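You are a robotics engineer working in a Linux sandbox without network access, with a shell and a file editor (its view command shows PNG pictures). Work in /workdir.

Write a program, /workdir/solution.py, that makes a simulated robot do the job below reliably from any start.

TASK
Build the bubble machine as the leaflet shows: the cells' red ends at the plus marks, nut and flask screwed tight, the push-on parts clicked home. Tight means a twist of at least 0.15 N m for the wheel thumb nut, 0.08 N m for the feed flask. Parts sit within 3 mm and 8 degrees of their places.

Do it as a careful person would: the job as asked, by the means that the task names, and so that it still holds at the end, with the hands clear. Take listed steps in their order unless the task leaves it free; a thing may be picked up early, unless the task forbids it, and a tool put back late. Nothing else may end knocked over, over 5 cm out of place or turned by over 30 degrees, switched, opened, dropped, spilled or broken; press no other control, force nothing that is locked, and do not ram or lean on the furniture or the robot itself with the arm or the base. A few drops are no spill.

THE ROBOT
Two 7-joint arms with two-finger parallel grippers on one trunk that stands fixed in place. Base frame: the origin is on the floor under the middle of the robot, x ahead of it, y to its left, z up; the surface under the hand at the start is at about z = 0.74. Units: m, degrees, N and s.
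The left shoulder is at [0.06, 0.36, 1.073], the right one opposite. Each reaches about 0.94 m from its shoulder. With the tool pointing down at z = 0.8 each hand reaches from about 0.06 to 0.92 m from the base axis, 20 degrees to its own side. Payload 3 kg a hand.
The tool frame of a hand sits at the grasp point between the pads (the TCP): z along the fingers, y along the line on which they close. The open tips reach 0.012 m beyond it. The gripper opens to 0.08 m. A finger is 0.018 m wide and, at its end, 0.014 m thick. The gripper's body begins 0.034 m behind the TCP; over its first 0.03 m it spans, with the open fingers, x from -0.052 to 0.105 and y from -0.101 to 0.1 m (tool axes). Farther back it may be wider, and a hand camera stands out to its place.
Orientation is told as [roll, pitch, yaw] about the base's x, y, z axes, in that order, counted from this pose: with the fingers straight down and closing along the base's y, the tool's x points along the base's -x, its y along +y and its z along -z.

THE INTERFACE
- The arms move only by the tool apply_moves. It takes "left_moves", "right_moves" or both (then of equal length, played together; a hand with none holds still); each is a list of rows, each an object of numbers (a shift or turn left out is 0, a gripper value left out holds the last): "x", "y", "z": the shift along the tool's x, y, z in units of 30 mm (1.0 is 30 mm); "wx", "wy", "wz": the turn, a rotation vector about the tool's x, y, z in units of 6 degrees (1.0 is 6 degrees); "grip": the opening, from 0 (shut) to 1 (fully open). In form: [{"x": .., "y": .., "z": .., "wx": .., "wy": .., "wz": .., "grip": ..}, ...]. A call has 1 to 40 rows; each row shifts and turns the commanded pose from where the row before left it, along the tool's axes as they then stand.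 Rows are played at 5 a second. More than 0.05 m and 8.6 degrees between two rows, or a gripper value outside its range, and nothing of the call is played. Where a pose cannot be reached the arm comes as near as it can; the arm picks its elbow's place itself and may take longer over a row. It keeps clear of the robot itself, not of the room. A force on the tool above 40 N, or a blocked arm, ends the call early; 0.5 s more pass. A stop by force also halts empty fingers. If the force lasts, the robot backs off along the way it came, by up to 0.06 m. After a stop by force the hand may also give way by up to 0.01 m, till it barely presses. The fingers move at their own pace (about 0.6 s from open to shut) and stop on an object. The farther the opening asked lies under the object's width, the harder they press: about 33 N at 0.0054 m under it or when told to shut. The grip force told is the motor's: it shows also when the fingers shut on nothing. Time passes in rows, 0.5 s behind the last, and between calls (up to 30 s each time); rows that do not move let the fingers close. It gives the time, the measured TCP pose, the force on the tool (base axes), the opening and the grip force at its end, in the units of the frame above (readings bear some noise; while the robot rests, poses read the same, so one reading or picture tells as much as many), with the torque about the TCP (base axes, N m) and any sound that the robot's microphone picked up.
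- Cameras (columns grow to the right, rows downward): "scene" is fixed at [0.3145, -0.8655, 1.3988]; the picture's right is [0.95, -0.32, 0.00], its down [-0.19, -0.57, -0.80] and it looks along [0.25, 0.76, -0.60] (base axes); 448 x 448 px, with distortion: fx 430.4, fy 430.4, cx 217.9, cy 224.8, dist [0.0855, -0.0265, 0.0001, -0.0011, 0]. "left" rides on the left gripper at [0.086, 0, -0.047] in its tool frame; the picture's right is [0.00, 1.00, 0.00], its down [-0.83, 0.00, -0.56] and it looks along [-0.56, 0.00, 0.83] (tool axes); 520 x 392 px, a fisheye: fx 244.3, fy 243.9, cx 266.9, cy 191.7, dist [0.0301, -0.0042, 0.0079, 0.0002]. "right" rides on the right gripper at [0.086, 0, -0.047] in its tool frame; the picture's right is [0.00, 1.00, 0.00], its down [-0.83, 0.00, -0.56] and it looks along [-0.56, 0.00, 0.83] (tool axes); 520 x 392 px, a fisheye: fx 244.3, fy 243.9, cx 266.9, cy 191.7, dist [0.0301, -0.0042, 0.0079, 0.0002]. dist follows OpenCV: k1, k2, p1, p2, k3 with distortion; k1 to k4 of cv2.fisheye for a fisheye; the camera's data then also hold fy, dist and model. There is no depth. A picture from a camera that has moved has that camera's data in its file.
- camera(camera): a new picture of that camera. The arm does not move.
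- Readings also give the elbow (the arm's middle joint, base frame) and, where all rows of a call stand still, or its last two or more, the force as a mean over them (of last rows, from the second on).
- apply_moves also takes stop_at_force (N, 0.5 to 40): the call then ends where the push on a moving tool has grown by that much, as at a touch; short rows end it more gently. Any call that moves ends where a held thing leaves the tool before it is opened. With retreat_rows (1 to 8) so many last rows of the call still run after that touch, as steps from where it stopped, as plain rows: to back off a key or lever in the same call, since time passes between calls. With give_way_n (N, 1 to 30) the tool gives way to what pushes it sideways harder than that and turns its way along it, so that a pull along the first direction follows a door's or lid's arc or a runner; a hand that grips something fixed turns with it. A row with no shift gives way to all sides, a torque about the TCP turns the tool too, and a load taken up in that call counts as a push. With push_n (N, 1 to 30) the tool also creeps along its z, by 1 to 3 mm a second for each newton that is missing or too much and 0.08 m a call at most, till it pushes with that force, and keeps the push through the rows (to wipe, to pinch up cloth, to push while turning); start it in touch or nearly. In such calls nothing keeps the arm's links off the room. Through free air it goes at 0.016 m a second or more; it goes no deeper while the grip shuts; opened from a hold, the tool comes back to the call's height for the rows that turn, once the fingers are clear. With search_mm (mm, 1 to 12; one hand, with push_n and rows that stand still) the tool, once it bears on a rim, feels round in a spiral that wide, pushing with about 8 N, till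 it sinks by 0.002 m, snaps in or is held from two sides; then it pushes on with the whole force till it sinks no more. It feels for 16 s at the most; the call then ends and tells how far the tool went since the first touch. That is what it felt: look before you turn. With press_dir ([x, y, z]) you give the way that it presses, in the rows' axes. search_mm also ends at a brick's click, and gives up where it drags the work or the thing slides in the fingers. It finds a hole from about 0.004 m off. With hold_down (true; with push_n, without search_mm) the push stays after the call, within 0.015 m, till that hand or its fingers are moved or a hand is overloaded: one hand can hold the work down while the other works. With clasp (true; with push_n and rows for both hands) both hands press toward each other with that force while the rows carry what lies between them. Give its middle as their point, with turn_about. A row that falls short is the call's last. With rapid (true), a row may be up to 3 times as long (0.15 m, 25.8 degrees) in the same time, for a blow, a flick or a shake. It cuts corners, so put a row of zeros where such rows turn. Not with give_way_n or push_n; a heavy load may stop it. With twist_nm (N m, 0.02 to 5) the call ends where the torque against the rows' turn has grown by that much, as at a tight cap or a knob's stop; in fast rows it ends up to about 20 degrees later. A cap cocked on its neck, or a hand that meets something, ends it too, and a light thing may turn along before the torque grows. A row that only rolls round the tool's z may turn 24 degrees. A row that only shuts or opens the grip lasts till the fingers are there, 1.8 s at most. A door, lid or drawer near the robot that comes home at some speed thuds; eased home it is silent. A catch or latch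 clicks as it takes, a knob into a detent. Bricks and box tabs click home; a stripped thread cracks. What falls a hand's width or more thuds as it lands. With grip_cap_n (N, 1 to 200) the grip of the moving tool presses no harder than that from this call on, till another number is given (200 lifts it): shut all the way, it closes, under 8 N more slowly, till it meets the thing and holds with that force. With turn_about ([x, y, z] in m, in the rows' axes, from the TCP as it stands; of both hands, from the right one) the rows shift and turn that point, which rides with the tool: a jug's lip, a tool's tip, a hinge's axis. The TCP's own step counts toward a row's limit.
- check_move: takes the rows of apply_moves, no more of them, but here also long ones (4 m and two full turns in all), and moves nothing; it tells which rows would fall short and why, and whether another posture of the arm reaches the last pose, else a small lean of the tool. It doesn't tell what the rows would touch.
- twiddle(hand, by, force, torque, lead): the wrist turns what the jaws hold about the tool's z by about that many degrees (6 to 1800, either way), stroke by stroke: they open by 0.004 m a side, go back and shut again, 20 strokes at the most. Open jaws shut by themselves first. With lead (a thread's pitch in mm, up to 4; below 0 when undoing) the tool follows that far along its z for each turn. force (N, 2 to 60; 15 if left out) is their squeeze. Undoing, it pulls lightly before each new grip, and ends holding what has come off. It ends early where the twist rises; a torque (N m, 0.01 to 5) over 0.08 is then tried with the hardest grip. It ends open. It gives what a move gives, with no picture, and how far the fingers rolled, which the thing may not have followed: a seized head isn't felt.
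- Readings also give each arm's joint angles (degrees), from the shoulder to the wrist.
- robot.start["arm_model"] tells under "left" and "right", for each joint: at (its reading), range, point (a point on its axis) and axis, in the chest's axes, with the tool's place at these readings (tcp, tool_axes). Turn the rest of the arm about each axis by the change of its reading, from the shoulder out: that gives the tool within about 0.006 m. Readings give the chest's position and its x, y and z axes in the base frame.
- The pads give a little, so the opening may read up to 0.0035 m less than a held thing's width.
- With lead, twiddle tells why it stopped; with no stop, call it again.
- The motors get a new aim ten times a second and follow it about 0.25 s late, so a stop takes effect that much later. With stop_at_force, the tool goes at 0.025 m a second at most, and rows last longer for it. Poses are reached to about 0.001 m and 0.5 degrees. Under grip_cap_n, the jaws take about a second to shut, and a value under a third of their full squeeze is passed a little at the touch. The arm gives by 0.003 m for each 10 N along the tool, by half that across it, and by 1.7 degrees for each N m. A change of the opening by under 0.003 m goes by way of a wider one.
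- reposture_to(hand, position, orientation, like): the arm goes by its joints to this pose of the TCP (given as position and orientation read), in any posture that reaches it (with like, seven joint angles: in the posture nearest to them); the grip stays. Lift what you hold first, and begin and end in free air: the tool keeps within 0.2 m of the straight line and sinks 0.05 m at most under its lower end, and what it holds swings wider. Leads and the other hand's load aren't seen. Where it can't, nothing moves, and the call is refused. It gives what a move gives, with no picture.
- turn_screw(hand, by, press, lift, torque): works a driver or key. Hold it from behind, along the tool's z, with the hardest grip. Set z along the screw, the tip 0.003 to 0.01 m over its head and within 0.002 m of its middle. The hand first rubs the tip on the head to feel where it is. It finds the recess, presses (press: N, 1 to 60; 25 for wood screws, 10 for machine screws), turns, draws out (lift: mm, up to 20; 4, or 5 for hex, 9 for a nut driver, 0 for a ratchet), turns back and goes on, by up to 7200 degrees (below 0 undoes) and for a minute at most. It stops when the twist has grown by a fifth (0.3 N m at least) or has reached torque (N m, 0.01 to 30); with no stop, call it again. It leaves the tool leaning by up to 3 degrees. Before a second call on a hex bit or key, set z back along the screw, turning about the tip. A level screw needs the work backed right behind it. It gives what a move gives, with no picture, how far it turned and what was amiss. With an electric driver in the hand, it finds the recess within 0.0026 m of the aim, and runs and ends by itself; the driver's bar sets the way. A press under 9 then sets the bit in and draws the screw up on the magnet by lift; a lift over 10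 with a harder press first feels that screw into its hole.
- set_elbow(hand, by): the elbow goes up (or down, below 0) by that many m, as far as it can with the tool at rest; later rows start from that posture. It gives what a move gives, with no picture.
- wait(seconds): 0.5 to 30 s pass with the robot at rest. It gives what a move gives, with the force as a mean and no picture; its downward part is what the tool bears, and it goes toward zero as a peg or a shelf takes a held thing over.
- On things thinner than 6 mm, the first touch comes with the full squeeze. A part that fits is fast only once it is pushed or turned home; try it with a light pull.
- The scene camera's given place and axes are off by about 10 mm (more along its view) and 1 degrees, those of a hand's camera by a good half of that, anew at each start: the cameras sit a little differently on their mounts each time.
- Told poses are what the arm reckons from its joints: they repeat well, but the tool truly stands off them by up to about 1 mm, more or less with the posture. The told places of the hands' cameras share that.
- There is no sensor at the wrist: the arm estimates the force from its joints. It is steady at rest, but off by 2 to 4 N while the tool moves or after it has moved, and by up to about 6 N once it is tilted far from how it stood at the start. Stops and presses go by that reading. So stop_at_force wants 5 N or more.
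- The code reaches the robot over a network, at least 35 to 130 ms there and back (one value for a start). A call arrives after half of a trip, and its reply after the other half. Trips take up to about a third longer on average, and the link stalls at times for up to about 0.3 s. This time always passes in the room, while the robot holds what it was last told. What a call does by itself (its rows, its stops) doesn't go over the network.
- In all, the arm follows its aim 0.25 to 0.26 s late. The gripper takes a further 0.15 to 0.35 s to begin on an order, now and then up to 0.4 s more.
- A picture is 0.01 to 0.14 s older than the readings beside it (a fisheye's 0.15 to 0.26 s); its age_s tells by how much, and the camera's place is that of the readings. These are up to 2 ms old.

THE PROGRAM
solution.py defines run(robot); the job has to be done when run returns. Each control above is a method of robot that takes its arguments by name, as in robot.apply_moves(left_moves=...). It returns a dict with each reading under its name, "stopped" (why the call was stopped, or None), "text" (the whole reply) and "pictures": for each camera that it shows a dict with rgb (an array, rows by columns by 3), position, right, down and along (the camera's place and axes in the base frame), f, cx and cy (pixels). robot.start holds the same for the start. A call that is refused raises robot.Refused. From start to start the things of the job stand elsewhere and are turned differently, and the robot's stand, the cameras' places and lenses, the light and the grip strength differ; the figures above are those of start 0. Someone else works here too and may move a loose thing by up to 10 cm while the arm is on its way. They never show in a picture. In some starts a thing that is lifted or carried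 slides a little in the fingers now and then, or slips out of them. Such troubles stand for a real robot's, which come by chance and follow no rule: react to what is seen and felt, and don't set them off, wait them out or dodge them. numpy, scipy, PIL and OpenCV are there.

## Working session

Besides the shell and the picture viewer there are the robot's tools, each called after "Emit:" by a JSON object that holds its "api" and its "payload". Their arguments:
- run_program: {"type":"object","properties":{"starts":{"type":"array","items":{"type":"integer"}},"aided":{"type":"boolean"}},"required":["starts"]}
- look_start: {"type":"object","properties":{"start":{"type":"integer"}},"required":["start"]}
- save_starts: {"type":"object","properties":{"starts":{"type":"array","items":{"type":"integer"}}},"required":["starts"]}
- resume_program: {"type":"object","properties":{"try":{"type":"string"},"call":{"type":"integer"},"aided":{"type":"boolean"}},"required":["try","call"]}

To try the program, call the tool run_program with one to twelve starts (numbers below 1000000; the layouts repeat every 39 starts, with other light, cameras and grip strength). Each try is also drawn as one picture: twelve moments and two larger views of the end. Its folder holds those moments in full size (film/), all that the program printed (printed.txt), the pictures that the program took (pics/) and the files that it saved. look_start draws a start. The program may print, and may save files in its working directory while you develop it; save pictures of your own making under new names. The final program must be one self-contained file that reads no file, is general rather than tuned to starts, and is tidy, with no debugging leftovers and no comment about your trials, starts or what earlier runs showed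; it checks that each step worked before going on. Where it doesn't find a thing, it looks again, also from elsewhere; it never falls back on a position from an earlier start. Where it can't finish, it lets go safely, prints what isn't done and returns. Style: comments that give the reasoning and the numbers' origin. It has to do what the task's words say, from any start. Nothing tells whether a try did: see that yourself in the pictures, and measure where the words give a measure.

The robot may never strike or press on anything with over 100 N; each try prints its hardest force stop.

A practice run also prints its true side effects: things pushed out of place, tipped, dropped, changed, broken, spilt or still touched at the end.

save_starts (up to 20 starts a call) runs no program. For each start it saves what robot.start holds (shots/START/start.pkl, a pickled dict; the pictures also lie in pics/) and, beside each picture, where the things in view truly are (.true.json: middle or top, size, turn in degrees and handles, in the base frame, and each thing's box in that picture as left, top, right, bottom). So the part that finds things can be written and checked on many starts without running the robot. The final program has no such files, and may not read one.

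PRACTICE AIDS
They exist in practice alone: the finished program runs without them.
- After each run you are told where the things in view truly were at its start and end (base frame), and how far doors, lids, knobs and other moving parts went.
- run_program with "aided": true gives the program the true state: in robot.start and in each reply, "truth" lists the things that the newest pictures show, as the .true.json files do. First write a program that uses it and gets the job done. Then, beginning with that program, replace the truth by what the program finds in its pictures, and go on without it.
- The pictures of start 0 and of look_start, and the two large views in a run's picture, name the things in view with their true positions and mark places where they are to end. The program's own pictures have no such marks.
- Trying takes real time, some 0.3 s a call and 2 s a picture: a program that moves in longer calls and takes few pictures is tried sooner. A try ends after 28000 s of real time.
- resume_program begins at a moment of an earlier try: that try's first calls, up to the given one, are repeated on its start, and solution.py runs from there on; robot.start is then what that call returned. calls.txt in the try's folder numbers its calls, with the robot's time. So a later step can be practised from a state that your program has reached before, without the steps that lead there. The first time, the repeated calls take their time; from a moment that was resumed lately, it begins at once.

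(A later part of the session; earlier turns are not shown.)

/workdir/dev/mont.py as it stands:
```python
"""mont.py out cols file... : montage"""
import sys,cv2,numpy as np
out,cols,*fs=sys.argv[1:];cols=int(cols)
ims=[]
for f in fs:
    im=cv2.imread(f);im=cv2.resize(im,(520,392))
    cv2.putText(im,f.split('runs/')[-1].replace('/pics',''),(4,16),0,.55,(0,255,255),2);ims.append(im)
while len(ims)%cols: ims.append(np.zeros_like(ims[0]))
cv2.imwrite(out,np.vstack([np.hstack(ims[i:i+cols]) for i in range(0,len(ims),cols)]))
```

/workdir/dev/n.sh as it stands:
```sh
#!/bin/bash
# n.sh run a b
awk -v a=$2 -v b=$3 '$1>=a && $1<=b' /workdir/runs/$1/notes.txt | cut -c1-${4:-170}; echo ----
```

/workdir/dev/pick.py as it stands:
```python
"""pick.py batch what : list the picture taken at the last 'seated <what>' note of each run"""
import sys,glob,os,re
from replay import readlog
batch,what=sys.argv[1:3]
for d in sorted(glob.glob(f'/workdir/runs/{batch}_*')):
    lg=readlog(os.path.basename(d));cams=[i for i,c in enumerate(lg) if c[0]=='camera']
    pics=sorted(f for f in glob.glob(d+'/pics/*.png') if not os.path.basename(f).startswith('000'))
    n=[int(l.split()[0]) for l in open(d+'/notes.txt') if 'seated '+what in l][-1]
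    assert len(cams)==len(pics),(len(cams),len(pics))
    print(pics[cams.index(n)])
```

Emit:
{"api": "run_program", "payload": {"starts": [78,79,80,82,83,84,85,86,87,89,90,91]}}

```text
start 78: the program ran to its end; ended at 1303 s after 566 calls; force stops 0; side effects: none; picture: runs/014_start78/film.png
truly, at the start (base frame, m): machine base middle [0.575, -0.117, 0.792], turned -85.0 degrees; battery cell middle [0.436, 0.187, 0.747], turned 26.0 degrees; battery cell middle [0.553, 0.108, 0.747], turned -161.0 degrees; wheel gearbox middle [0.537, 0.185, 0.785], turned -177.0 degrees; drip dish middle [0.642, 0.246, 0.753], turned -91.0 degrees; foam wick middle [0.821, 0.065, 0.766], turned -65.0 degrees; bubble wand middle [0.422, -0.35, 0.747], turned -68.0 degrees; bubble wand middle [0.475, -0.473, 0.747], turned -172.0 degrees; bubble wand middle [0.749, -0.34, 0.747], turned 137.0 degrees; bubble wand middle [0.443, -0.246, 0.747], turned -57.0 degrees; bubble wand middle [0.587, -0.423, 0.747], turned -108.0 degrees; bubble wand middle [0.51, -0.389, 0.747], turned 126.0 degrees; wheel hub middle [0.652, -0.313, 0.749], turned -92.0 degrees; battery cover middle [0.43, -0.089, 0.75], turned 109.0 degrees; speed knob middle [0.566, -0.311, 0.749], turned -50.0 degrees; fan motor middle [0.788, 0.166, 0.759], turned -120.0 degrees
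truly, at the end (base frame, m): machine base middle [0.575, -0.117, 0.792], turned -85.0 degrees; wheel gearbox middle [0.599, -0.104, 0.805], turned 96.0 degrees; drip dish middle [0.606, -0.178, 0.773], turned 77.0 degrees; foam wick middle [0.607, -0.179, 0.79], turned -126.0 degrees; bubble wand middle [0.653, -0.126, 0.829], turned -22.0 degrees; bubble wand middle [0.606, -0.161, 0.829], turned -83.0 degrees; bubble wand middle [0.592, -0.046, 0.829], turned 98.0 degrees; bubble wand middle [0.546, -0.081, 0.829], turned 157.0 degrees; bubble wand middle [0.553, -0.139, 0.829], turned -142.0 degrees; bubble wand middle [0.646, -0.069, 0.829], turned 38.0 degrees; wheel hub middle [0.599, -0.104, 0.827], turned -83.0 degrees; battery cover middle [0.531, -0.11, 0.77], turned 95.0 degrees; speed knob middle [0.523, -0.012, 0.769], turned 0.0 degrees; fan motor middle [0.593, -0.029, 0.779], turned 155.0 degrees; fan middle [0.593, -0.029, 0.798], turned 58.0 degrees; air duct middle [0.593, -0.029, 0.788], turned -94.0 degrees
the fingers didn't close on the bubble wand; trying again
The bubble machine is built.

start 79: the program ran to its end; ended at 1281 s after 536 calls; force stops 0; side effects: none; picture: runs/014_start79/film.png
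truly, at the start (base frame, m): machine base middle [0.47, -0.002, 0.792], turned -90.0 degrees; battery cell middle [0.39, 0.313, 0.747], turned -17.0 degrees; battery cell middle [0.489, 0.331, 0.747], turned -164.0 degrees; wheel gearbox middle [0.563, 0.335, 0.785], turned -149.0 degrees; drip dish middle [0.455, 0.215, 0.753], turned -41.0 degrees; foam wick middle [0.317, 0.401, 0.766], turned -63.0 degrees; bubble wand middle [0.357, -0.272, 0.747], turned -83.0 degrees; bubble wand middle [0.369, -0.416, 0.747], turned 7.0 degrees; bubble wand middle [0.465, -0.191, 0.747], turned -62.0 degrees; bubble wand middle [0.464, -0.291, 0.747], turned -27.0 degrees; bubble wand middle [0.671, -0.222, 0.747], turned 116.0 degrees; bubble wand middle [0.578, -0.408, 0.747], turned 167.0 degrees; wheel hub middle [0.566, -0.229, 0.749], turned -95.0 degrees; battery cover middle [0.319, 0.08, 0.75], turned -103.0 degrees; speed knob middle [0.365, -0.064, 0.749], turned -162.0 degrees; fan motor middle [0.386, -0.183, 0.759], turned 14.0 degrees
truly, at the end (base frame, m): machine base middle [0.47, -0.002, 0.792], turned -90.0 degrees; wheel gearbox middle [0.495, 0.01, 0.805], turned 91.0 degrees; drip dish middle [0.495, -0.065, 0.773], turned 17.0 degrees; foam wick middle [0.495, -0.065, 0.79], turned -131.0 degrees; bubble wand middle [0.545, -0.019, 0.829], turned -29.0 degrees; bubble wand middle [0.444, 0.038, 0.829], turned 151.0 degrees; bubble wand middle [0.496, -0.048, 0.829], turned -89.0 degrees; bubble wand middle [0.545, 0.039, 0.829], turned 31.0 degrees; bubble wand middle [0.495, 0.068, 0.829], turned 91.0 degrees; bubble wand middle [0.445, -0.02, 0.829], turned -149.0 degrees; wheel hub middle [0.495, 0.01, 0.827], turned -90.0 degrees; battery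 cover middle [0.427, 0.01, 0.77], turned -90.0 degrees; speed knob middle [0.427, 0.108, 0.769], turned -88.0 degrees; fan middle [0.495, 0.085, 0.798], turned 54.0 degrees; air duct middle [0.495, 0.085, 0.788], turned 137.0 degrees; wheel thumb nut middle [0.495, 0.01, 0.844], turned -118.0 degrees
The bubble machine is built.

start 80: the program ran to its end; ended at 1090 s after 480 calls; force stops 0; side effects: none; picture: runs/014_start80/film.png
truly, at the start (base frame, m): machine base middle [0.574, -0.026, 0.792], turned -95.0 degrees; battery cell middle [0.422, 0.219, 0.75], turned 125.0 degrees; battery cell middle [0.421, 0.058, 0.747], turned -40.0 degrees; wheel gearbox middle [0.718, 0.111, 0.785], turned 38.0 degrees; drip dish middle [0.741, 0.181, 0.753], turned -179.0 degrees; foam wick middle [0.411, 0.342, 0.766], turned 80.0 degrees; bubble wand middle [0.433, -0.251, 0.747], turned -177.0 degrees; bubble wand middle [0.428, -0.478, 0.747], turned -129.0 degrees; bubble wand middle [0.656, -0.25, 0.747], turned 104.0 degrees; bubble wand middle [0.458, -0.367, 0.747], turned -90.0 degrees; bubble wand middle [0.55, -0.309, 0.747], turned -11.0 degrees; bubble wand middle [0.434, -0.174, 0.747], turned 144.0 degrees; wheel hub middle [0.746, -0.325, 0.749], turned 4.0 degrees; battery cover middle [0.45, -0.049, 0.75], turned -85.0 degrees; speed knob middle [0.441, -0.302, 0.749], turned 100.0 degrees; fan motor middle [0.584, 0.154, 0.759], turned 18.0 degrees
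truly, at the end (base frame, m): machine base middle [0.574, -0.026, 0.792], turned -95.0 degrees; wheel gearbox middle [0.6, -0.017, 0.805], turned 86.0 degrees; drip dish middle [0.593, -0.092, 0.773], turned -51.0 degrees; foam wick middle [0.594, -0.092, 0.79], turned 55.0 degrees; bubble wand middle [0.647, -0.05, 0.829], turned -35.0 degrees; bubble wand middle [0.594, -0.074, 0.829], turned -95.0 degrees; bubble wand middle [0.605, 0.041, 0.829], turned 85.0 degrees; bubble wand middle [0.547, -0.041, 0.829], turned -155.0 degrees; bubble wand middle [0.652, 0.008, 0.829], turned 25.0 degrees; bubble wand middle [0.552, 0.017, 0.829], turned 145.0 degrees; wheel hub middle [0.6, -0.017, 0.827], turned 85.0 degrees; battery cover middle [0.532, -0.011, 0.77], turned -95.0 degrees; speed knob middle [0.541, 0.087, 0.769], turned 79.0 degrees; fan motor middle [0.607, 0.057, 0.779], turned 58.0 degrees; fan middle [0.607, 0.057, 0.798], turned 121.0 degrees; air duct middle [0.607, 0.057, 0.788], turned 62.0 degrees
The bubble machine is built.

start 82: the program ran to its end; ended at 1237 s after 515 calls; force stops 0; side effects: none; picture: runs/014_start82/film.png
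truly, at the start (base frame, m): machine base middle [0.513, 0.02, 0.792], turned -87.0 degrees; battery cell middle [0.366, 0.216, 0.753], turned -88.0 degrees; battery cell middle [0.412, 0.218, 0.753], turned -88.0 degrees; wheel gearbox middle [0.517, 0.228, 0.785], turned -98.0 degrees; drip dish middle [0.522, 0.386, 0.753], turned -59.0 degrees; foam wick middle [0.39, 0.343, 0.766], turned 125.0 degrees; bubble wand middle [0.664, 0.029, 0.747], turned -65.0 degrees; bubble wand middle [0.474, -0.181, 0.747], turned -88.0 degrees; bubble wand middle [0.415, -0.277, 0.747], turned 58.0 degrees; bubble wand middle [0.478, -0.399, 0.747], turned 15.0 degrees; bubble wand middle [0.609, -0.26, 0.747], turned -126.0 degrees; bubble wand middle [0.624, -0.169, 0.747], turned -8.0 degrees; wheel hub middle [0.717, -0.289, 0.749], turned -4.0 degrees; battery cover middle [0.381, 0.085, 0.75], turned 72.0 degrees; speed knob middle [0.566, 0.214, 0.749], turned -5.0 degrees; fan motor middle [0.447, 0.47, 0.759], turned -150.0 degrees
truly, at the end (base frame, m): machine base middle [0.513, 0.02, 0.792], turned -87.0 degrees; wheel gearbox middle [0.537, 0.033, 0.805], turned -85.0 degrees; drip dish middle [0.541, -0.041, 0.773], turned -74.0 degrees; foam wick middle [0.542, -0.041, 0.79], turned 111.0 degrees; bubble wand middle [0.584, 0.068, 0.829], turned 36.0 degrees; bubble wand middle [0.49, 0.0, 0.829], turned -144.0 degrees; bubble wand middle [0.484, 0.058, 0.829], turned 156.0 degrees; bubble wand middle [0.531, 0.091, 0.829], turned 96.0 degrees; bubble wand middle [0.542, -0.024, 0.829], turned -84.0 degrees; bubble wand middle [0.59, 0.009, 0.829], turned -24.0 degrees; wheel hub middle [0.537, 0.033, 0.827], turned 96.0 degrees; battery cover middle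 [0.469, 0.029, 0.77], turned 93.0 degrees; speed knob middle [0.464, 0.127, 0.769], turned -26.0 degrees; fan middle [0.533, 0.108, 0.798], turned -159.0 degrees; air duct middle [0.533, 0.108, 0.788], turned -26.0 degrees; wheel thumb nut middle [0.537, 0.033, 0.844], turned -26.0 degrees
The bubble machine is built.

start 83: the program ran to its end; ended at 1148 s after 490 calls; force stops 0; side effects: none; picture: runs/014_start83/film.png
truly, at the start (base frame, m): machine base middle [0.522, -0.07, 0.792], turned -90.0 degrees; battery cell middle [0.486, 0.194, 0.747], turned 148.0 degrees; battery cell middle [0.561, 0.262, 0.747], turned -4.0 degrees; wheel gearbox middle [0.66, 0.247, 0.785], turned -30.0 degrees; drip dish middle [0.709, 0.135, 0.753], turned -105.0 degrees; foam wick middle [0.551, 0.13, 0.766], turned -26.0 degrees; bubble wand middle [0.392, -0.295, 0.747], turned 80.0 degrees; bubble wand middle [0.511, -0.366, 0.747], turned -175.0 degrees; bubble wand middle [0.394, -0.186, 0.747], turned -122.0 degrees; bubble wand middle [0.609, -0.265, 0.747], turned -152.0 degrees; bubble wand middle [0.479, -0.27, 0.747], turned 28.0 degrees; bubble wand middle [0.427, -0.454, 0.747], turned -109.0 degrees; wheel hub middle [0.663, -0.475, 0.749], turned -59.0 degrees; battery cover middle [0.374, -0.043, 0.75], turned -80.0 degrees; speed knob middle [0.689, -0.233, 0.749], turned -10.0 degrees; fan motor middle [0.711, -0.048, 0.759], turned -154.0 degrees
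truly, at the end (base frame, m): machine base middle [0.522, -0.071, 0.792], turned -90.0 degrees; wheel gearbox middle [0.547, -0.059, 0.805], turned -88.0 degrees; drip dish middle [0.548, -0.134, 0.773], turned 122.0 degrees; foam wick middle [0.548, -0.134, 0.79], turned 14.0 degrees; bubble wand middle [0.496, -0.03, 0.829], turned 150.0 degrees; bubble wand middle [0.496, -0.087, 0.829], turned -150.0 degrees; bubble wand middle [0.597, -0.088, 0.829], turned -30.0 degrees; bubble wand middle [0.547, -0.001, 0.829], turned 90.0 degrees; bubble wand middle [0.597, -0.03, 0.829], turned 30.0 degrees; bubble wand middle [0.547, -0.117, 0.829], turned -90.0 degrees; wheel hub middle [0.547, -0.059, 0.827], turned -30.0 degrees; battery cover middle [0.479, -0.06, 0.77], turned -90.0 degrees; speed knob middle [0.478, 0.038, 0.769], turned 35.0 degrees; fan middle [0.547, 0.016, 0.798], turned -17.0 degrees; air duct middle [0.546, 0.016, 0.788], turned 159.0 degrees; wheel thumb nut middle [0.547, -0.059, 0.844], turned 150.0 degrees
The bubble machine is built.

start 84: the program ran to its end; ended at 1212 s after 515 calls; force stops 0; side effects: none; picture: runs/014_start84/film.png
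truly, at the start (base frame, m): machine base middle [0.643, -0.052, 0.792], turned -89.0 degrees; battery cell middle [0.458, 0.325, 0.747], turned 89.0 degrees; battery cell middle [0.538, 0.164, 0.753], turned -102.0 degrees; wheel gearbox middle [0.66, 0.153, 0.785], turned 119.0 degrees; drip dish middle [0.555, 0.377, 0.753], turned -25.0 degrees; foam wick middle [0.724, 0.247, 0.766], turned -29.0 degrees; bubble wand middle [0.8, -0.29, 0.747], turned -69.0 degrees; bubble wand middle [0.496, -0.508, 0.747], turned 174.0 degrees; bubble wand middle [0.822, -0.089, 0.747], turned 14.0 degrees; bubble wand middle [0.491, -0.294, 0.747], turned 27.0 degrees; bubble wand middle [0.497, -0.149, 0.747], turned 29.0 degrees; bubble wand middle [0.709, -0.457, 0.747], turned -57.0 degrees; wheel hub middle [0.698, -0.298, 0.749], turned -93.0 degrees; battery cover middle [0.504, -0.002, 0.75], turned -117.0 degrees; speed knob middle [0.577, -0.236, 0.749], turned -15.0 degrees; fan motor middle [0.631, 0.273, 0.759], turned 94.0 degrees
truly, at the end (base frame, m): machine base middle [0.643, -0.053, 0.792], turned -89.0 degrees; wheel gearbox middle [0.667, -0.041, 0.805], turned 91.0 degrees; drip dish middle [0.668, -0.117, 0.773], turned 2.0 degrees; foam wick middle [0.669, -0.117, 0.79], turned -41.0 degrees; bubble wand middle [0.617, -0.07, 0.829], turned -150.0 degrees; bubble wand middle [0.668, -0.099, 0.829], turned -90.0 degrees; bubble wand middle [0.617, -0.012, 0.829], turned 150.0 degrees; bubble wand middle [0.667, 0.017, 0.829], turned 90.0 degrees; bubble wand middle [0.718, -0.012, 0.829], turned 30.0 degrees; bubble wand middle [0.718, -0.07, 0.829], turned -30.0 degrees; wheel hub middle [0.667, -0.041, 0.827], turned -90.0 degrees; battery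 cover middle [0.6, -0.042, 0.77], turned -90.0 degrees; speed knob middle [0.599, 0.056, 0.769], turned 16.0 degrees; fan motor middle [0.667, 0.034, 0.779], turned 4.0 degrees; fan middle [0.667, 0.034, 0.798], turned -162.0 degrees; air duct middle [0.667, 0.034, 0.788], turned -31.0 degrees
the bubble wand wouldn't go home; trying again
The bubble machine is built.

start 85: the program ran to its end; ended at 1136 s after 493 calls; force stops 0; side effects: none; picture: runs/014_start85/film.png
truly, at the start (base frame, m): machine base middle [0.583, 0.019, 0.792], turned -92.0 degrees; battery cell middle [0.415, 0.297, 0.747], turned 140.0 degrees; battery cell middle [0.631, 0.26, 0.747], turned -31.0 degrees; wheel gearbox middle [0.479, 0.298, 0.785], turned 74.0 degrees; drip dish middle [0.453, 0.45, 0.753], turned 63.0 degrees; foam wick middle [0.549, 0.376, 0.766], turned -168.0 degrees; bubble wand middle [0.631, -0.413, 0.747], turned -57.0 degrees; bubble wand middle [0.469, -0.389, 0.747], turned -70.0 degrees; bubble wand middle [0.814, -0.308, 0.747], turned -158.0 degrees; bubble wand middle [0.647, -0.197, 0.747], turned 71.0 degrees; bubble wand middle [0.508, -0.193, 0.747], turned 48.0 degrees; bubble wand middle [0.419, -0.147, 0.747], turned -136.0 degrees; wheel hub middle [0.767, -0.192, 0.749], turned 56.0 degrees; battery cover middle [0.418, 0.003, 0.75], turned 95.0 degrees; speed knob middle [0.513, -0.264, 0.749], turned 1.0 degrees; fan motor middle [0.71, 0.02, 0.759], turned 164.0 degrees
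truly, at the end (base frame, m): machine base middle [0.582, 0.019, 0.792], turned -92.0 degrees; wheel gearbox middle [0.607, 0.029, 0.805], turned 89.0 degrees; drip dish middle [0.605, -0.046, 0.773], turned 150.0 degrees; foam wick middle [0.604, -0.047, 0.79], turned 174.0 degrees; bubble wand middle [0.657, 0.0, 0.829], turned -30.0 degrees; bubble wand middle [0.556, 0.0, 0.829], turned -150.0 degrees; bubble wand middle [0.556, 0.058, 0.829], turned 150.0 degrees; bubble wand middle [0.657, 0.058, 0.829], turned 30.0 degrees; bubble wand middle [0.606, 0.088, 0.829], turned 90.0 degrees; bubble wand middle [0.606, -0.029, 0.829], turned -90.0 degrees; wheel hub middle [0.606, 0.029, 0.827], turned 90.0 degrees; battery cover middle [0.539, 0.032, 0.77], turned 88.0 degrees; speed knob middle [0.543, 0.13, 0.769], turned -17.0 degrees; fan middle [0.61, 0.104, 0.798], turned -165.0 degrees; air duct middle [0.61, 0.104, 0.788], turned -27.0 degrees; wheel thumb nut middle [0.607, 0.029, 0.844], turned -38.0 degrees
the feed arm isn't where it was; trying again
The bubble machine is built.

start 86: the program ran to its end; ended at 1134 s after 495 calls; force stops 0; side effects: none; picture: runs/014_start86/film.png
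truly, at the start (base frame, m): machine base middle [0.503, 0.029, 0.792], turned -85.0 degrees; battery cell middle [0.477, 0.36, 0.747], turned 2.0 degrees; battery cell middle [0.5, 0.388, 0.747], turned 171.0 degrees; wheel gearbox middle [0.593, 0.313, 0.785], turned -80.0 degrees; drip dish middle [0.634, 0.408, 0.753], turned -135.0 degrees; foam wick middle [0.326, 0.042, 0.766], turned -55.0 degrees; bubble wand middle [0.523, -0.187, 0.747], turned 98.0 degrees; bubble wand middle [0.388, -0.27, 0.747], turned -156.0 degrees; bubble wand middle [0.389, -0.363, 0.747], turned -102.0 degrees; bubble wand middle [0.373, -0.091, 0.747], turned 106.0 degrees; bubble wand middle [0.506, -0.286, 0.747], turned 177.0 degrees; bubble wand middle [0.703, -0.276, 0.747], turned 153.0 degrees; wheel hub middle [0.698, -0.127, 0.749], turned 101.0 degrees; battery cover middle [0.386, 0.13, 0.75], turned -88.0 degrees; speed knob middle [0.365, -0.19, 0.749], turned 45.0 degrees; fan motor middle [0.71, 0.073, 0.759], turned -118.0 degrees
truly, at the end (base frame, m): machine base middle [0.502, 0.029, 0.792], turned -85.0 degrees; wheel gearbox middle [0.526, 0.042, 0.805], turned -84.0 degrees; drip dish middle [0.533, -0.032, 0.773], turned -131.0 degrees; foam wick middle [0.532, -0.032, 0.79], turned -87.0 degrees; bubble wand middle [0.522, 0.1, 0.829], turned 95.0 degrees; bubble wand middle [0.479, 0.009, 0.829], turned -145.0 degrees; bubble wand middle [0.474, 0.067, 0.829], turned 155.0 degrees; bubble wand middle [0.574, 0.076, 0.829], turned 35.0 degrees; bubble wand middle [0.531, -0.015, 0.829], turned -85.0 degrees; bubble wand middle [0.579, 0.018, 0.829], turned -25.0 degrees; wheel hub middle [0.526, 0.042, 0.827], turned -145.0 degrees; battery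 cover middle [0.459, 0.037, 0.77], turned -85.0 degrees; speed knob middle [0.45, 0.134, 0.769], turned 46.0 degrees; fan middle [0.52, 0.117, 0.798], turned -157.0 degrees; air duct middle [0.52, 0.117, 0.788], turned 81.0 degrees; wheel thumb nut middle [0.526, 0.042, 0.844], turned -80.0 degrees
the bubble wand isn't where it was; trying again
The bubble machine is built.

start 87: the program ran to its end; ended at 1158 s after 501 calls; force stops 0; side effects: none; picture: runs/014_start87/film.png
truly, at the start (base frame, m): machine base middle [0.5, -0.091, 0.792], turned -89.0 degrees; battery cell middle [0.36, 0.086, 0.752], turned 1.0 degrees; battery cell middle [0.527, 0.134, 0.747], turned 78.0 degrees; wheel gearbox middle [0.528, 0.324, 0.785], turned 117.0 degrees; drip dish middle [0.595, 0.169, 0.753], turned -127.0 degrees; foam wick middle [0.577, 0.098, 0.766], turned 34.0 degrees; bubble wand middle [0.376, -0.173, 0.747], turned 57.0 degrees; bubble wand middle [0.409, -0.311, 0.747], turned -88.0 degrees; bubble wand middle [0.534, -0.542, 0.747], turned 0.0 degrees; bubble wand middle [0.375, -0.414, 0.747], turned -86.0 degrees; bubble wand middle [0.342, -0.323, 0.747], turned -85.0 degrees; bubble wand middle [0.544, -0.455, 0.747], turned -143.0 degrees; wheel hub middle [0.719, -0.202, 0.749], turned 101.0 degrees; battery cover middle [0.377, -0.035, 0.75], turned -98.0 degrees; speed knob middle [0.617, -0.225, 0.749], turned -129.0 degrees; fan motor middle [0.387, 0.228, 0.759], turned -114.0 degrees
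truly, at the end (base frame, m): machine base middle [0.5, -0.091, 0.792], turned -89.0 degrees; wheel gearbox middle [0.525, -0.079, 0.805], turned 90.0 degrees; drip dish middle [0.527, -0.155, 0.773], turned -66.0 degrees; foam wick middle [0.528, -0.155, 0.79], turned 102.0 degrees; bubble wand middle [0.576, -0.052, 0.829], turned 28.0 degrees; bubble wand middle [0.473, -0.106, 0.829], turned -152.0 degrees; bubble wand middle [0.528, -0.021, 0.829], turned 88.0 degrees; bubble wand middle [0.476, -0.048, 0.829], turned 148.0 degrees; bubble wand middle [0.574, -0.11, 0.829], turned -32.0 degrees; bubble wand middle [0.522, -0.137, 0.829], turned -92.0 degrees; wheel hub middle [0.525, -0.079, 0.827], turned 148.0 degrees; battery cover middle [0.457, -0.081, 0.77], turned -89.0 degrees; speed knob middle [0.455, 0.017, 0.769], turned -70.0 degrees; fan motor middle [0.523, -0.004, 0.779], turned -174.0 degrees; fan middle [0.523, -0.004, 0.798], turned -17.0 degrees; air duct middle [0.523, -0.004, 0.788], turned -152.0 degrees
the fan slipped out of the fingers; trying again
The bubble machine is built.

start 89: the program ran to its end; ended at 1192 s after 501 calls; force stops 0; side effects: none; picture: runs/014_start89/film.png
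truly, at the start (base frame, m): machine base middle [0.622, -0.03, 0.792], turned 88.0 degrees; battery cell middle [0.448, 0.188, 0.75], turned -21.0 degrees; battery cell middle [0.496, 0.144, 0.747], turned -9.0 degrees; wheel gearbox middle [0.674, 0.153, 0.785], turned 175.0 degrees; drip dish middle [0.596, 0.322, 0.753], turned -113.0 degrees; foam wick middle [0.687, 0.274, 0.766], turned -108.0 degrees; bubble wand middle [0.459, -0.223, 0.747], turned -102.0 degrees; bubble wand middle [0.484, -0.419, 0.747], turned 162.0 degrees; bubble wand middle [0.537, -0.29, 0.747], turned 80.0 degrees; bubble wand middle [0.588, -0.396, 0.747], turned 70.0 degrees; bubble wand middle [0.75, -0.299, 0.747], turned -66.0 degrees; bubble wand middle [0.707, -0.221, 0.747], turned -175.0 degrees; wheel hub middle [0.816, -0.194, 0.749], turned 97.0 degrees; battery cover middle [0.481, 0.031, 0.75], turned -92.0 degrees; speed knob middle [0.451, -0.328, 0.749], turned -48.0 degrees; fan motor middle [0.509, -0.115, 0.759], turned -133.0 degrees
truly, at the end (base frame, m): machine base middle [0.621, -0.03, 0.792], turned 88.0 degrees; wheel gearbox middle [0.595, -0.041, 0.805], turned -90.0 degrees; drip dish middle [0.597, 0.034, 0.773], turned -162.0 degrees; foam wick middle [0.596, 0.034, 0.79], turned -149.0 degrees; bubble wand middle [0.596, -0.099, 0.829], turned -88.0 degrees; bubble wand middle [0.545, -0.071, 0.829], turned -149.0 degrees; bubble wand middle [0.594, 0.017, 0.829], turned 92.0 degrees; bubble wand middle [0.645, -0.011, 0.829], turned 32.0 degrees; bubble wand middle [0.646, -0.069, 0.829], turned -28.0 degrees; bubble wand middle [0.544, -0.013, 0.829], turned 152.0 degrees; wheel hub middle [0.595, -0.041, 0.827], turned 151.0 degrees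; battery cover middle [0.663, -0.043, 0.77], turned -92.0 degrees; speed knob middle [0.66, -0.141, 0.769], turned -6.0 degrees; fan middle [0.593, -0.116, 0.798], turned 87.0 degrees; air duct middle [0.593, -0.116, 0.788], turned 77.0 degrees; wheel thumb nut middle [0.595, -0.041, 0.844], turned 74.0 degrees
The bubble machine is built.

start 90: the program ran to its end; ended at 1258 s after 538 calls; force stops 0; side effects: none; picture: runs/014_start90/film.png
truly, at the start (base frame, m): machine base middle [0.567, -0.12, 0.792], turned -93.0 degrees; battery cell middle [0.446, 0.19, 0.747], turned 52.0 degrees; battery cell middle [0.512, 0.193, 0.747], turned -50.0 degrees; wheel gearbox middle [0.747, 0.26, 0.785], turned -29.0 degrees; drip dish middle [0.585, 0.19, 0.753], turned 49.0 degrees; foam wick middle [0.67, 0.327, 0.766], turned -130.0 degrees; bubble wand middle [0.436, -0.145, 0.747], turned 168.0 degrees; bubble wand middle [0.418, -0.308, 0.747], turned -109.0 degrees; bubble wand middle [0.446, -0.549, 0.747], turned -123.0 degrees; bubble wand middle [0.674, -0.296, 0.747], turned -6.0 degrees; bubble wand middle [0.579, -0.313, 0.747], turned 93.0 degrees; bubble wand middle [0.411, -0.214, 0.747], turned -19.0 degrees; wheel hub middle [0.692, -0.392, 0.749], turned -2.0 degrees; battery cover middle [0.451, -0.035, 0.75], turned -91.0 degrees; speed knob middle [0.696, 0.082, 0.749], turned 45.0 degrees; fan motor middle [0.388, -0.074, 0.759], turned -121.0 degrees
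truly, at the end (base frame, m): machine base middle [0.567, -0.12, 0.792], turned -93.0 degrees; wheel gearbox middle [0.592, -0.109, 0.805], turned -92.0 degrees; drip dish middle [0.589, -0.184, 0.773], turned 24.0 degrees; foam wick middle [0.59, -0.184, 0.79], turned -157.0 degrees; bubble wand middle [0.592, -0.167, 0.829], turned -90.0 degrees; bubble wand middle [0.542, -0.138, 0.829], turned -150.0 degrees; bubble wand middle [0.643, -0.138, 0.829], turned -29.0 degrees; bubble wand middle [0.541, -0.081, 0.829], turned 151.0 degrees; bubble wand middle [0.591, -0.051, 0.829], turned 91.0 degrees; bubble wand middle [0.642, -0.08, 0.829], turned 31.0 degrees; wheel hub middle [0.592, -0.109, 0.827], turned 30.0 degrees; battery cover middle [0.525, -0.106, 0.77], turned -93.0 degrees; speed knob middle [0.53, -0.008, 0.769], turned -3.0 degrees; fan motor middle [0.596, -0.034, 0.779], turned -139.0 degrees; fan middle [0.596, -0.035, 0.798], turned -94.0 degrees; air duct middle [0.596, -0.034, 0.788], turned -67.0 degrees
the battery cell isn't where it was; trying again
the air duct slipped out of the fingers; trying again
The bubble machine is built.

start 91: the program ran to its end; ended at 1189 s after 503 calls; force stops 0; side effects: none; picture: runs/014_start91/film.png
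truly, at the start (base frame, m): machine base middle [0.57, -0.102, 0.792], turned -90.0 degrees; battery cell middle [0.485, 0.101, 0.753], turned 169.0 degrees; battery cell middle [0.588, 0.112, 0.747], turned -111.0 degrees; wheel gearbox middle [0.775, -0.131, 0.785], turned 116.0 degrees; drip dish middle [0.704, 0.132, 0.753], turned 178.0 degrees; foam wick middle [0.407, 0.197, 0.766], turned 48.0 degrees; bubble wand middle [0.425, -0.308, 0.747], turned 109.0 degrees; bubble wand middle [0.474, -0.462, 0.747], turned 16.0 degrees; bubble wand middle [0.629, -0.31, 0.747], turned 96.0 degrees; bubble wand middle [0.495, -0.534, 0.747], turned 6.0 degrees; bubble wand middle [0.492, -0.363, 0.747], turned 94.0 degrees; bubble wand middle [0.607, -0.416, 0.747], turned 24.0 degrees; wheel hub middle [0.725, -0.311, 0.749], turned 4.0 degrees; battery cover middle [0.444, -0.027, 0.75], turned -86.0 degrees; speed knob middle [0.679, 0.065, 0.749], turned -50.0 degrees; fan motor middle [0.433, -0.126, 0.759], turned 113.0 degrees
truly, at the end (base frame, m): machine base middle [0.569, -0.101, 0.792], turned -90.0 degrees; wheel gearbox middle [0.594, -0.09, 0.805], turned -89.0 degrees; drip dish middle [0.595, -0.164, 0.773], turned 152.0 degrees; foam wick middle [0.595, -0.164, 0.79], turned 27.0 degrees; bubble wand middle [0.547, -0.124, 0.829], turned -144.0 degrees; bubble wand middle [0.6, -0.148, 0.829], turned -84.0 degrees; bubble wand middle [0.641, -0.056, 0.829], turned 36.0 degrees; bubble wand middle [0.541, -0.066, 0.829], turned 156.0 degrees; bubble wand middle [0.647, -0.113, 0.829], turned -24.0 degrees; bubble wand middle [0.588, -0.032, 0.829], turned 97.0 degrees; wheel hub middle [0.594, -0.09, 0.827], turned 96.0 degrees; battery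 cover middle [0.526, -0.09, 0.77], turned -90.0 degrees; speed knob middle [0.526, 0.008, 0.769], turned -36.0 degrees; fan motor middle [0.594, -0.015, 0.779], turned 165.0 degrees; fan middle [0.594, -0.015, 0.798], turned 53.0 degrees; air duct middle [0.594, -0.015, 0.788], turned -58.0 degrees
the fan motor isn't where it was; trying again
The bubble machine is built.
```

```bash
cd /workdir; for r in runs/014_*; do echo "== $r snaps $(grep -ciE 'snap|click' $r/notes.txt) tight $(grep -c 'torque asked' $r/notes.txt) $(grep -E ' wheel ' $r/notes.txt | awk '{print $3}' | tr '\n' ' ')"; grep -E "UNTANGLE|TROUBLE|UNMOUNT|NO ERRAND|undo" $r/notes.txt | cut -c1-150; done; sed -n '/ wheel /,$p' runs/014_start91/notes.txt | cut -c1-170
```

```text
== runs/014_start78 snaps 6 tight 2 2.54 -0.33 
376 TROUBLE the fingers didn't close on the bubble wand
== runs/014_start79 snaps 6 tight 2 3.12 -0.28 
== runs/014_start80 snaps 6 tight 2 5.89 -0.69 
== runs/014_start82 snaps 6 tight 2 14.19 -0.21 
== runs/014_start83 snaps 6 tight 2 5.20 -0.29 
== runs/014_start84 snaps 6 tight 2 -3.61 0.39 
395 TROUBLE the bubble wand wouldn't go home
== runs/014_start85 snaps 6 tight 2 1.94 
152 TROUBLE the feed arm isn't where it was
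== runs/014_start86 snaps 6 tight 2 0.66 
387 TROUBLE the bubble wand isn't where it was
== runs/014_start87 snaps 6 tight 2 4.97 -0.31 
196 TROUBLE the fan slipped out of the fingers
== runs/014_start89 snaps 6 tight 2 2.06 0.77 
218   UNTANGLE right [-149.8 59.7 126.3 148.7 -45.0 80.5 5.4] [358.6 -558.4 1061.6]
== runs/014_start90 snaps 6 tight 2 2.63 -0.41 
 78 TROUBLE the battery cell isn't where it was
267 TROUBLE the air duct slipped out of the fingers
== runs/014_start91 snaps 6 tight 2 0.30 
169 TROUBLE the fan motor isn't where it was
426 wheel 0.30 
426 nut mount right 0.32 1.18 49 41 [756.2 -505.4 757.5] [594.7 -89.4 853.9] 0.00 0.00 27 0.00 0.00
430   hover 0.99 [-0.11 1.18 0.00] 0.00
433   grip 26.60 [27.5] [-0.3 -0.1 0.1 -1.7 -3.5 2.7]
438   base 0.95 [0.0 0.7 0.2 -0.1 -0.2 -1.5]
438   hold 0.99 -0.45 -0.05 [0.1 0.0 -0.3 0.0 -1.1 -0.1] 26.60
438   parent hub 66.16 0.67 [0.1 0.5 -0.0 -0.0 0.0 1.4] 178.38
440     [0.0 0.6 5.6] [-0.4 -1.3 -0.4] stopped in row 6 (right hand): the force on the tool changed by as much as was asked; the commanded pose now l
441   twiddle 2027.41 [-1.3 -0.3 3.5] [-0.3 -1.8 -0.1] 41.80 fingers rolled: 1110.0 | strokes: 7 
442   twiddle 2027.41 [-1.6 -2.1 2.4] [1.2 -0.3 -1.9] 41.80 fingers rolled: 900.0 | strokes: 6 
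443   twiddle 2027.41 [-1.2 -2.1 2.3] [-0.3 -1.4 -0.6] 42.00 fingers rolled: 136.0 | strokes: 3 | stopped: the twist at the wrist rose to the torque asked for 
448   base 0.78 [-0.1 -1.2 -0.6 0.1 0.1 1.6]
448   parent hub 138.24 0.81 [-0.8 -0.9 -0.0 -0.0 -0.0 132.6] -174.02
448   seated nut 0.91 [0.40 -0.50 0.20] 0.24
448 arm mount right 2.21 2.47 39.80 31.80 [739.8 -223.6 754.5] [593.8 -217.2 846.5] 0.00 0.00 17.80 0.00 0.00
452   hover 0.79 [-0.52 0.89 0.00] 0.11
455   grip 17.90 [27.4] [-0.2 0.3 0.4 -0.0 5.2 3.4]
460   base 0.95 [-0.5 1.1 0.1 0.0 0.1 -1.7]
460   hold 0.72 -0.89 0.19 [-0.7 0.1 -0.2 -0.2 -2.0 6.8] 17.90
462     [-0.03 0.28 -1.08] [-1.3 0.3 0.7] heard: snap | stopped in row 6 (right hand): the force on the tool changed by as much as was asked; the comman
466   base 0.89 [0.6 0.2 0.0 0.0 -0.0 -0.3]
466   seated arm 0.79 [-0.22 -0.29 -0.49] 0.62
466 flask RELAY left 2.05 1.29 56 48 [811.0 90.3 770.6] [762.3 139.6 770.6] 15.00 15.00 34 0.00 0.00
471   hover 0.78 [0.17 0.20 0.00] 0.00
474   grip 33.10 [27.2] [-0.3 -0.0 1.3 -1.3 3.5 -4.9]
478   hold 0.75 -0.36 -2.09 [0.1 0.0 -0.2 0.6 -36.5 -15.9] 33.10
479   set down [1.4 -0.6 0.6]
481 flask mount left 0.37 0.72 56 48 [765.0 135.0 790.0] [595.0 -165.3 886.1] 0.00 0.00 34 0.00 0.00
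485   hover 0.87 [-1.2 1.4 0.0] 0.00
488   grip 33.10 [27.8] [-0.7 0.1 -0.5 -0.0 1.7 3.1]
492   base 0.95 [0.2 -1.3 0.4 -0.1 -0.2 3.7]
492   hold 0.86 -0.04 -1.03 [-0.5 -0.0 -0.0 0.1 -2.4 -0.0] 33.10
492   parent arm 41.06 0.79 [0.8 -0.3 0.0 -0.0 0.0 14.2] -179.18
494     [-0.2 -0.8 3.3] [0.5 0.3 2.7] stopped in row 5 (left hand): the force on the tool changed by as much as was asked; the commanded pose now li
495   twiddle 397.40 [-0.09 -0.55 -0.49] [-1.3 0.6 0.6] 51.10 fingers rolled: 524.0 | strokes: 6 | stopped: the twist at the wrist rose to the torque asked for 
499   base 0.95 [0.4 -0.2 -0.1 0.1 -0.0 -1.8]
499   parent arm 25.56 0.66 [0.0 0.2 0.0 0.0 -0.0 -7.0] -179.59
499   seated flask 0.92 [-0.2 -0.4 -1.2] 0.10
```

```bash
cd /workdir; n=$(grep "wouldn't go home" runs/014_start84/notes.txt | awk '{print $1}'); dev/n.sh 014_start84 $((n-32)) $((n+30)) 170; cd dev; python mont.py ../v/a.png 4 $(python pick.py 014 flask); python mont.py ../v/b.png 4 $(python pick.py 014 cell)
```

```text
365   hover 0.89 [0.66 0.01 0.00] 0.17
368   grip 13.90 [27.1] [-0.4 -0.2 0.2 1.8 -5.2 2.2]
373   base 0.95 [-0.3 1.4 -0.1 -0.5 -0.7 -0.6]
373   hold 0.75 -0.96 -0.41 [-0.5 -0.1 -0.1 -0.4 -10.5 -4.3] 13.90
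373   parent hub 51.74 0.54 [-0.4 1.5 -0.0 -0.0 0.0 3.2] -176.48
375     [-0.4 0.8 9.8] [0.3 -0.2 1.8] stopped in row 5 (right hand): the force on the tool changed by as much as was asked; the commanded pose now l
376     [-0.1 0.8 8.8] [-1.9 0.3 7.6] 
377     [0.4 2.8 8.0] [-3.1 -0.3 10.0] the right tool went since the first touch: [0.0005, 0.0017, -0.0011]
382   base 0.88 [-0.3 -0.0 0.3 0.0 0.1 0.4]
382   hold 0.85 -0.56 0.08 [0.1 -0.0 -0.1 -0.3 -2.9 -0.7] 13.90
382   parent hub 89.74 0.60 [-0.8 -0.2 -0.0 -0.0 0.0 -93.1] 178.18
384     [0.5 0.3 9.8] [0.6 -0.2 2.9] stopped in row 5 (right hand): the force on the tool changed by as much as was asked; the commanded pose now l
385     [0.3 1.1 8.5] [-0.7 -1.3 7.1] 
386     [1.1 1.1 8.0] [-2.2 0.5 7.9] the right tool went since the first touch: [0.0008, -0.0002, -0.0005]
391   base 0.95 [0.3 0.3 0.1 -0.0 -0.2 0.6]
391   hold 0.82 -0.50 0.25 [0.1 0.0 -0.0 -0.1 -0.7 1.6] 13.90
391   parent hub 88.90 0.54 [0.2 -0.2 0.0 0.0 -0.0 -26.7] 176.65
393     [0.0 0.5 9.9] [0.10 0.70 1.20] stopped in row 5 (right hand): the force on the tool changed by as much as was asked; the commanded pose now l
394     [0.4 0.7 8.7] [-2.3 0.3 7.5] 
395     [-0.6 0.5 7.8] [-2.4 -1.0 8.8] the right tool went since the first touch: [-0.0011, -0.0002, -0.001]
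395 TROUBLE the bubble wand wouldn't go home
400   hold 1.00 -0.39 0.18 [0.2 0.1 -0.1 -0.0 -0.4 1.1] 13.90
401   set down [0.21 0.56 0.01]
403 wand mount right 0.64 6.36 36 19 [697.2 -435.8 754.0] [698.7 -59.0 836.5] 0.00 0.03 14 0.00 0.00
407   hover 0.89 [-1.06 0.10 0.00] 0.21
410   grip 13.90 [26.9] [0.5 0.5 0.0 7.0 1.7 -1.7]
415   base 0.88 [0.8 -1.1 -0.3 -0.0 0.6 3.7]
415   hold 0.66 -0.89 -0.42 [0.1 -0.1 -0.4 -0.0 -2.9 1.8] 13.90
415   parent hub 50.90 0.58 [0.8 0.1 -0.0 -0.0 -0.0 -51.4] 173.71
417     [0.2 0.1 -1.3] [0.4 0.5 4.3] 
421   base 0.89 [-0.2 0.0 -0.1 0.2 0.1 -0.8]
421   parent hub 90.00 0.57 [0.6 1.0 -0.0 -0.0 -0.0 -11.2] 173.06
421   seated wand 0.86 [0.25 -0.06 -0.24] 0.31
421 wand mount right 1.02 7.13 36 19 [773.7 -302.7 754.0] [640.2 -20.2 836.0] 0.00 0.02 14 0.00 0.00
425   hover 0.87 [-2.9 1.3 0.0] 0.03
----
```

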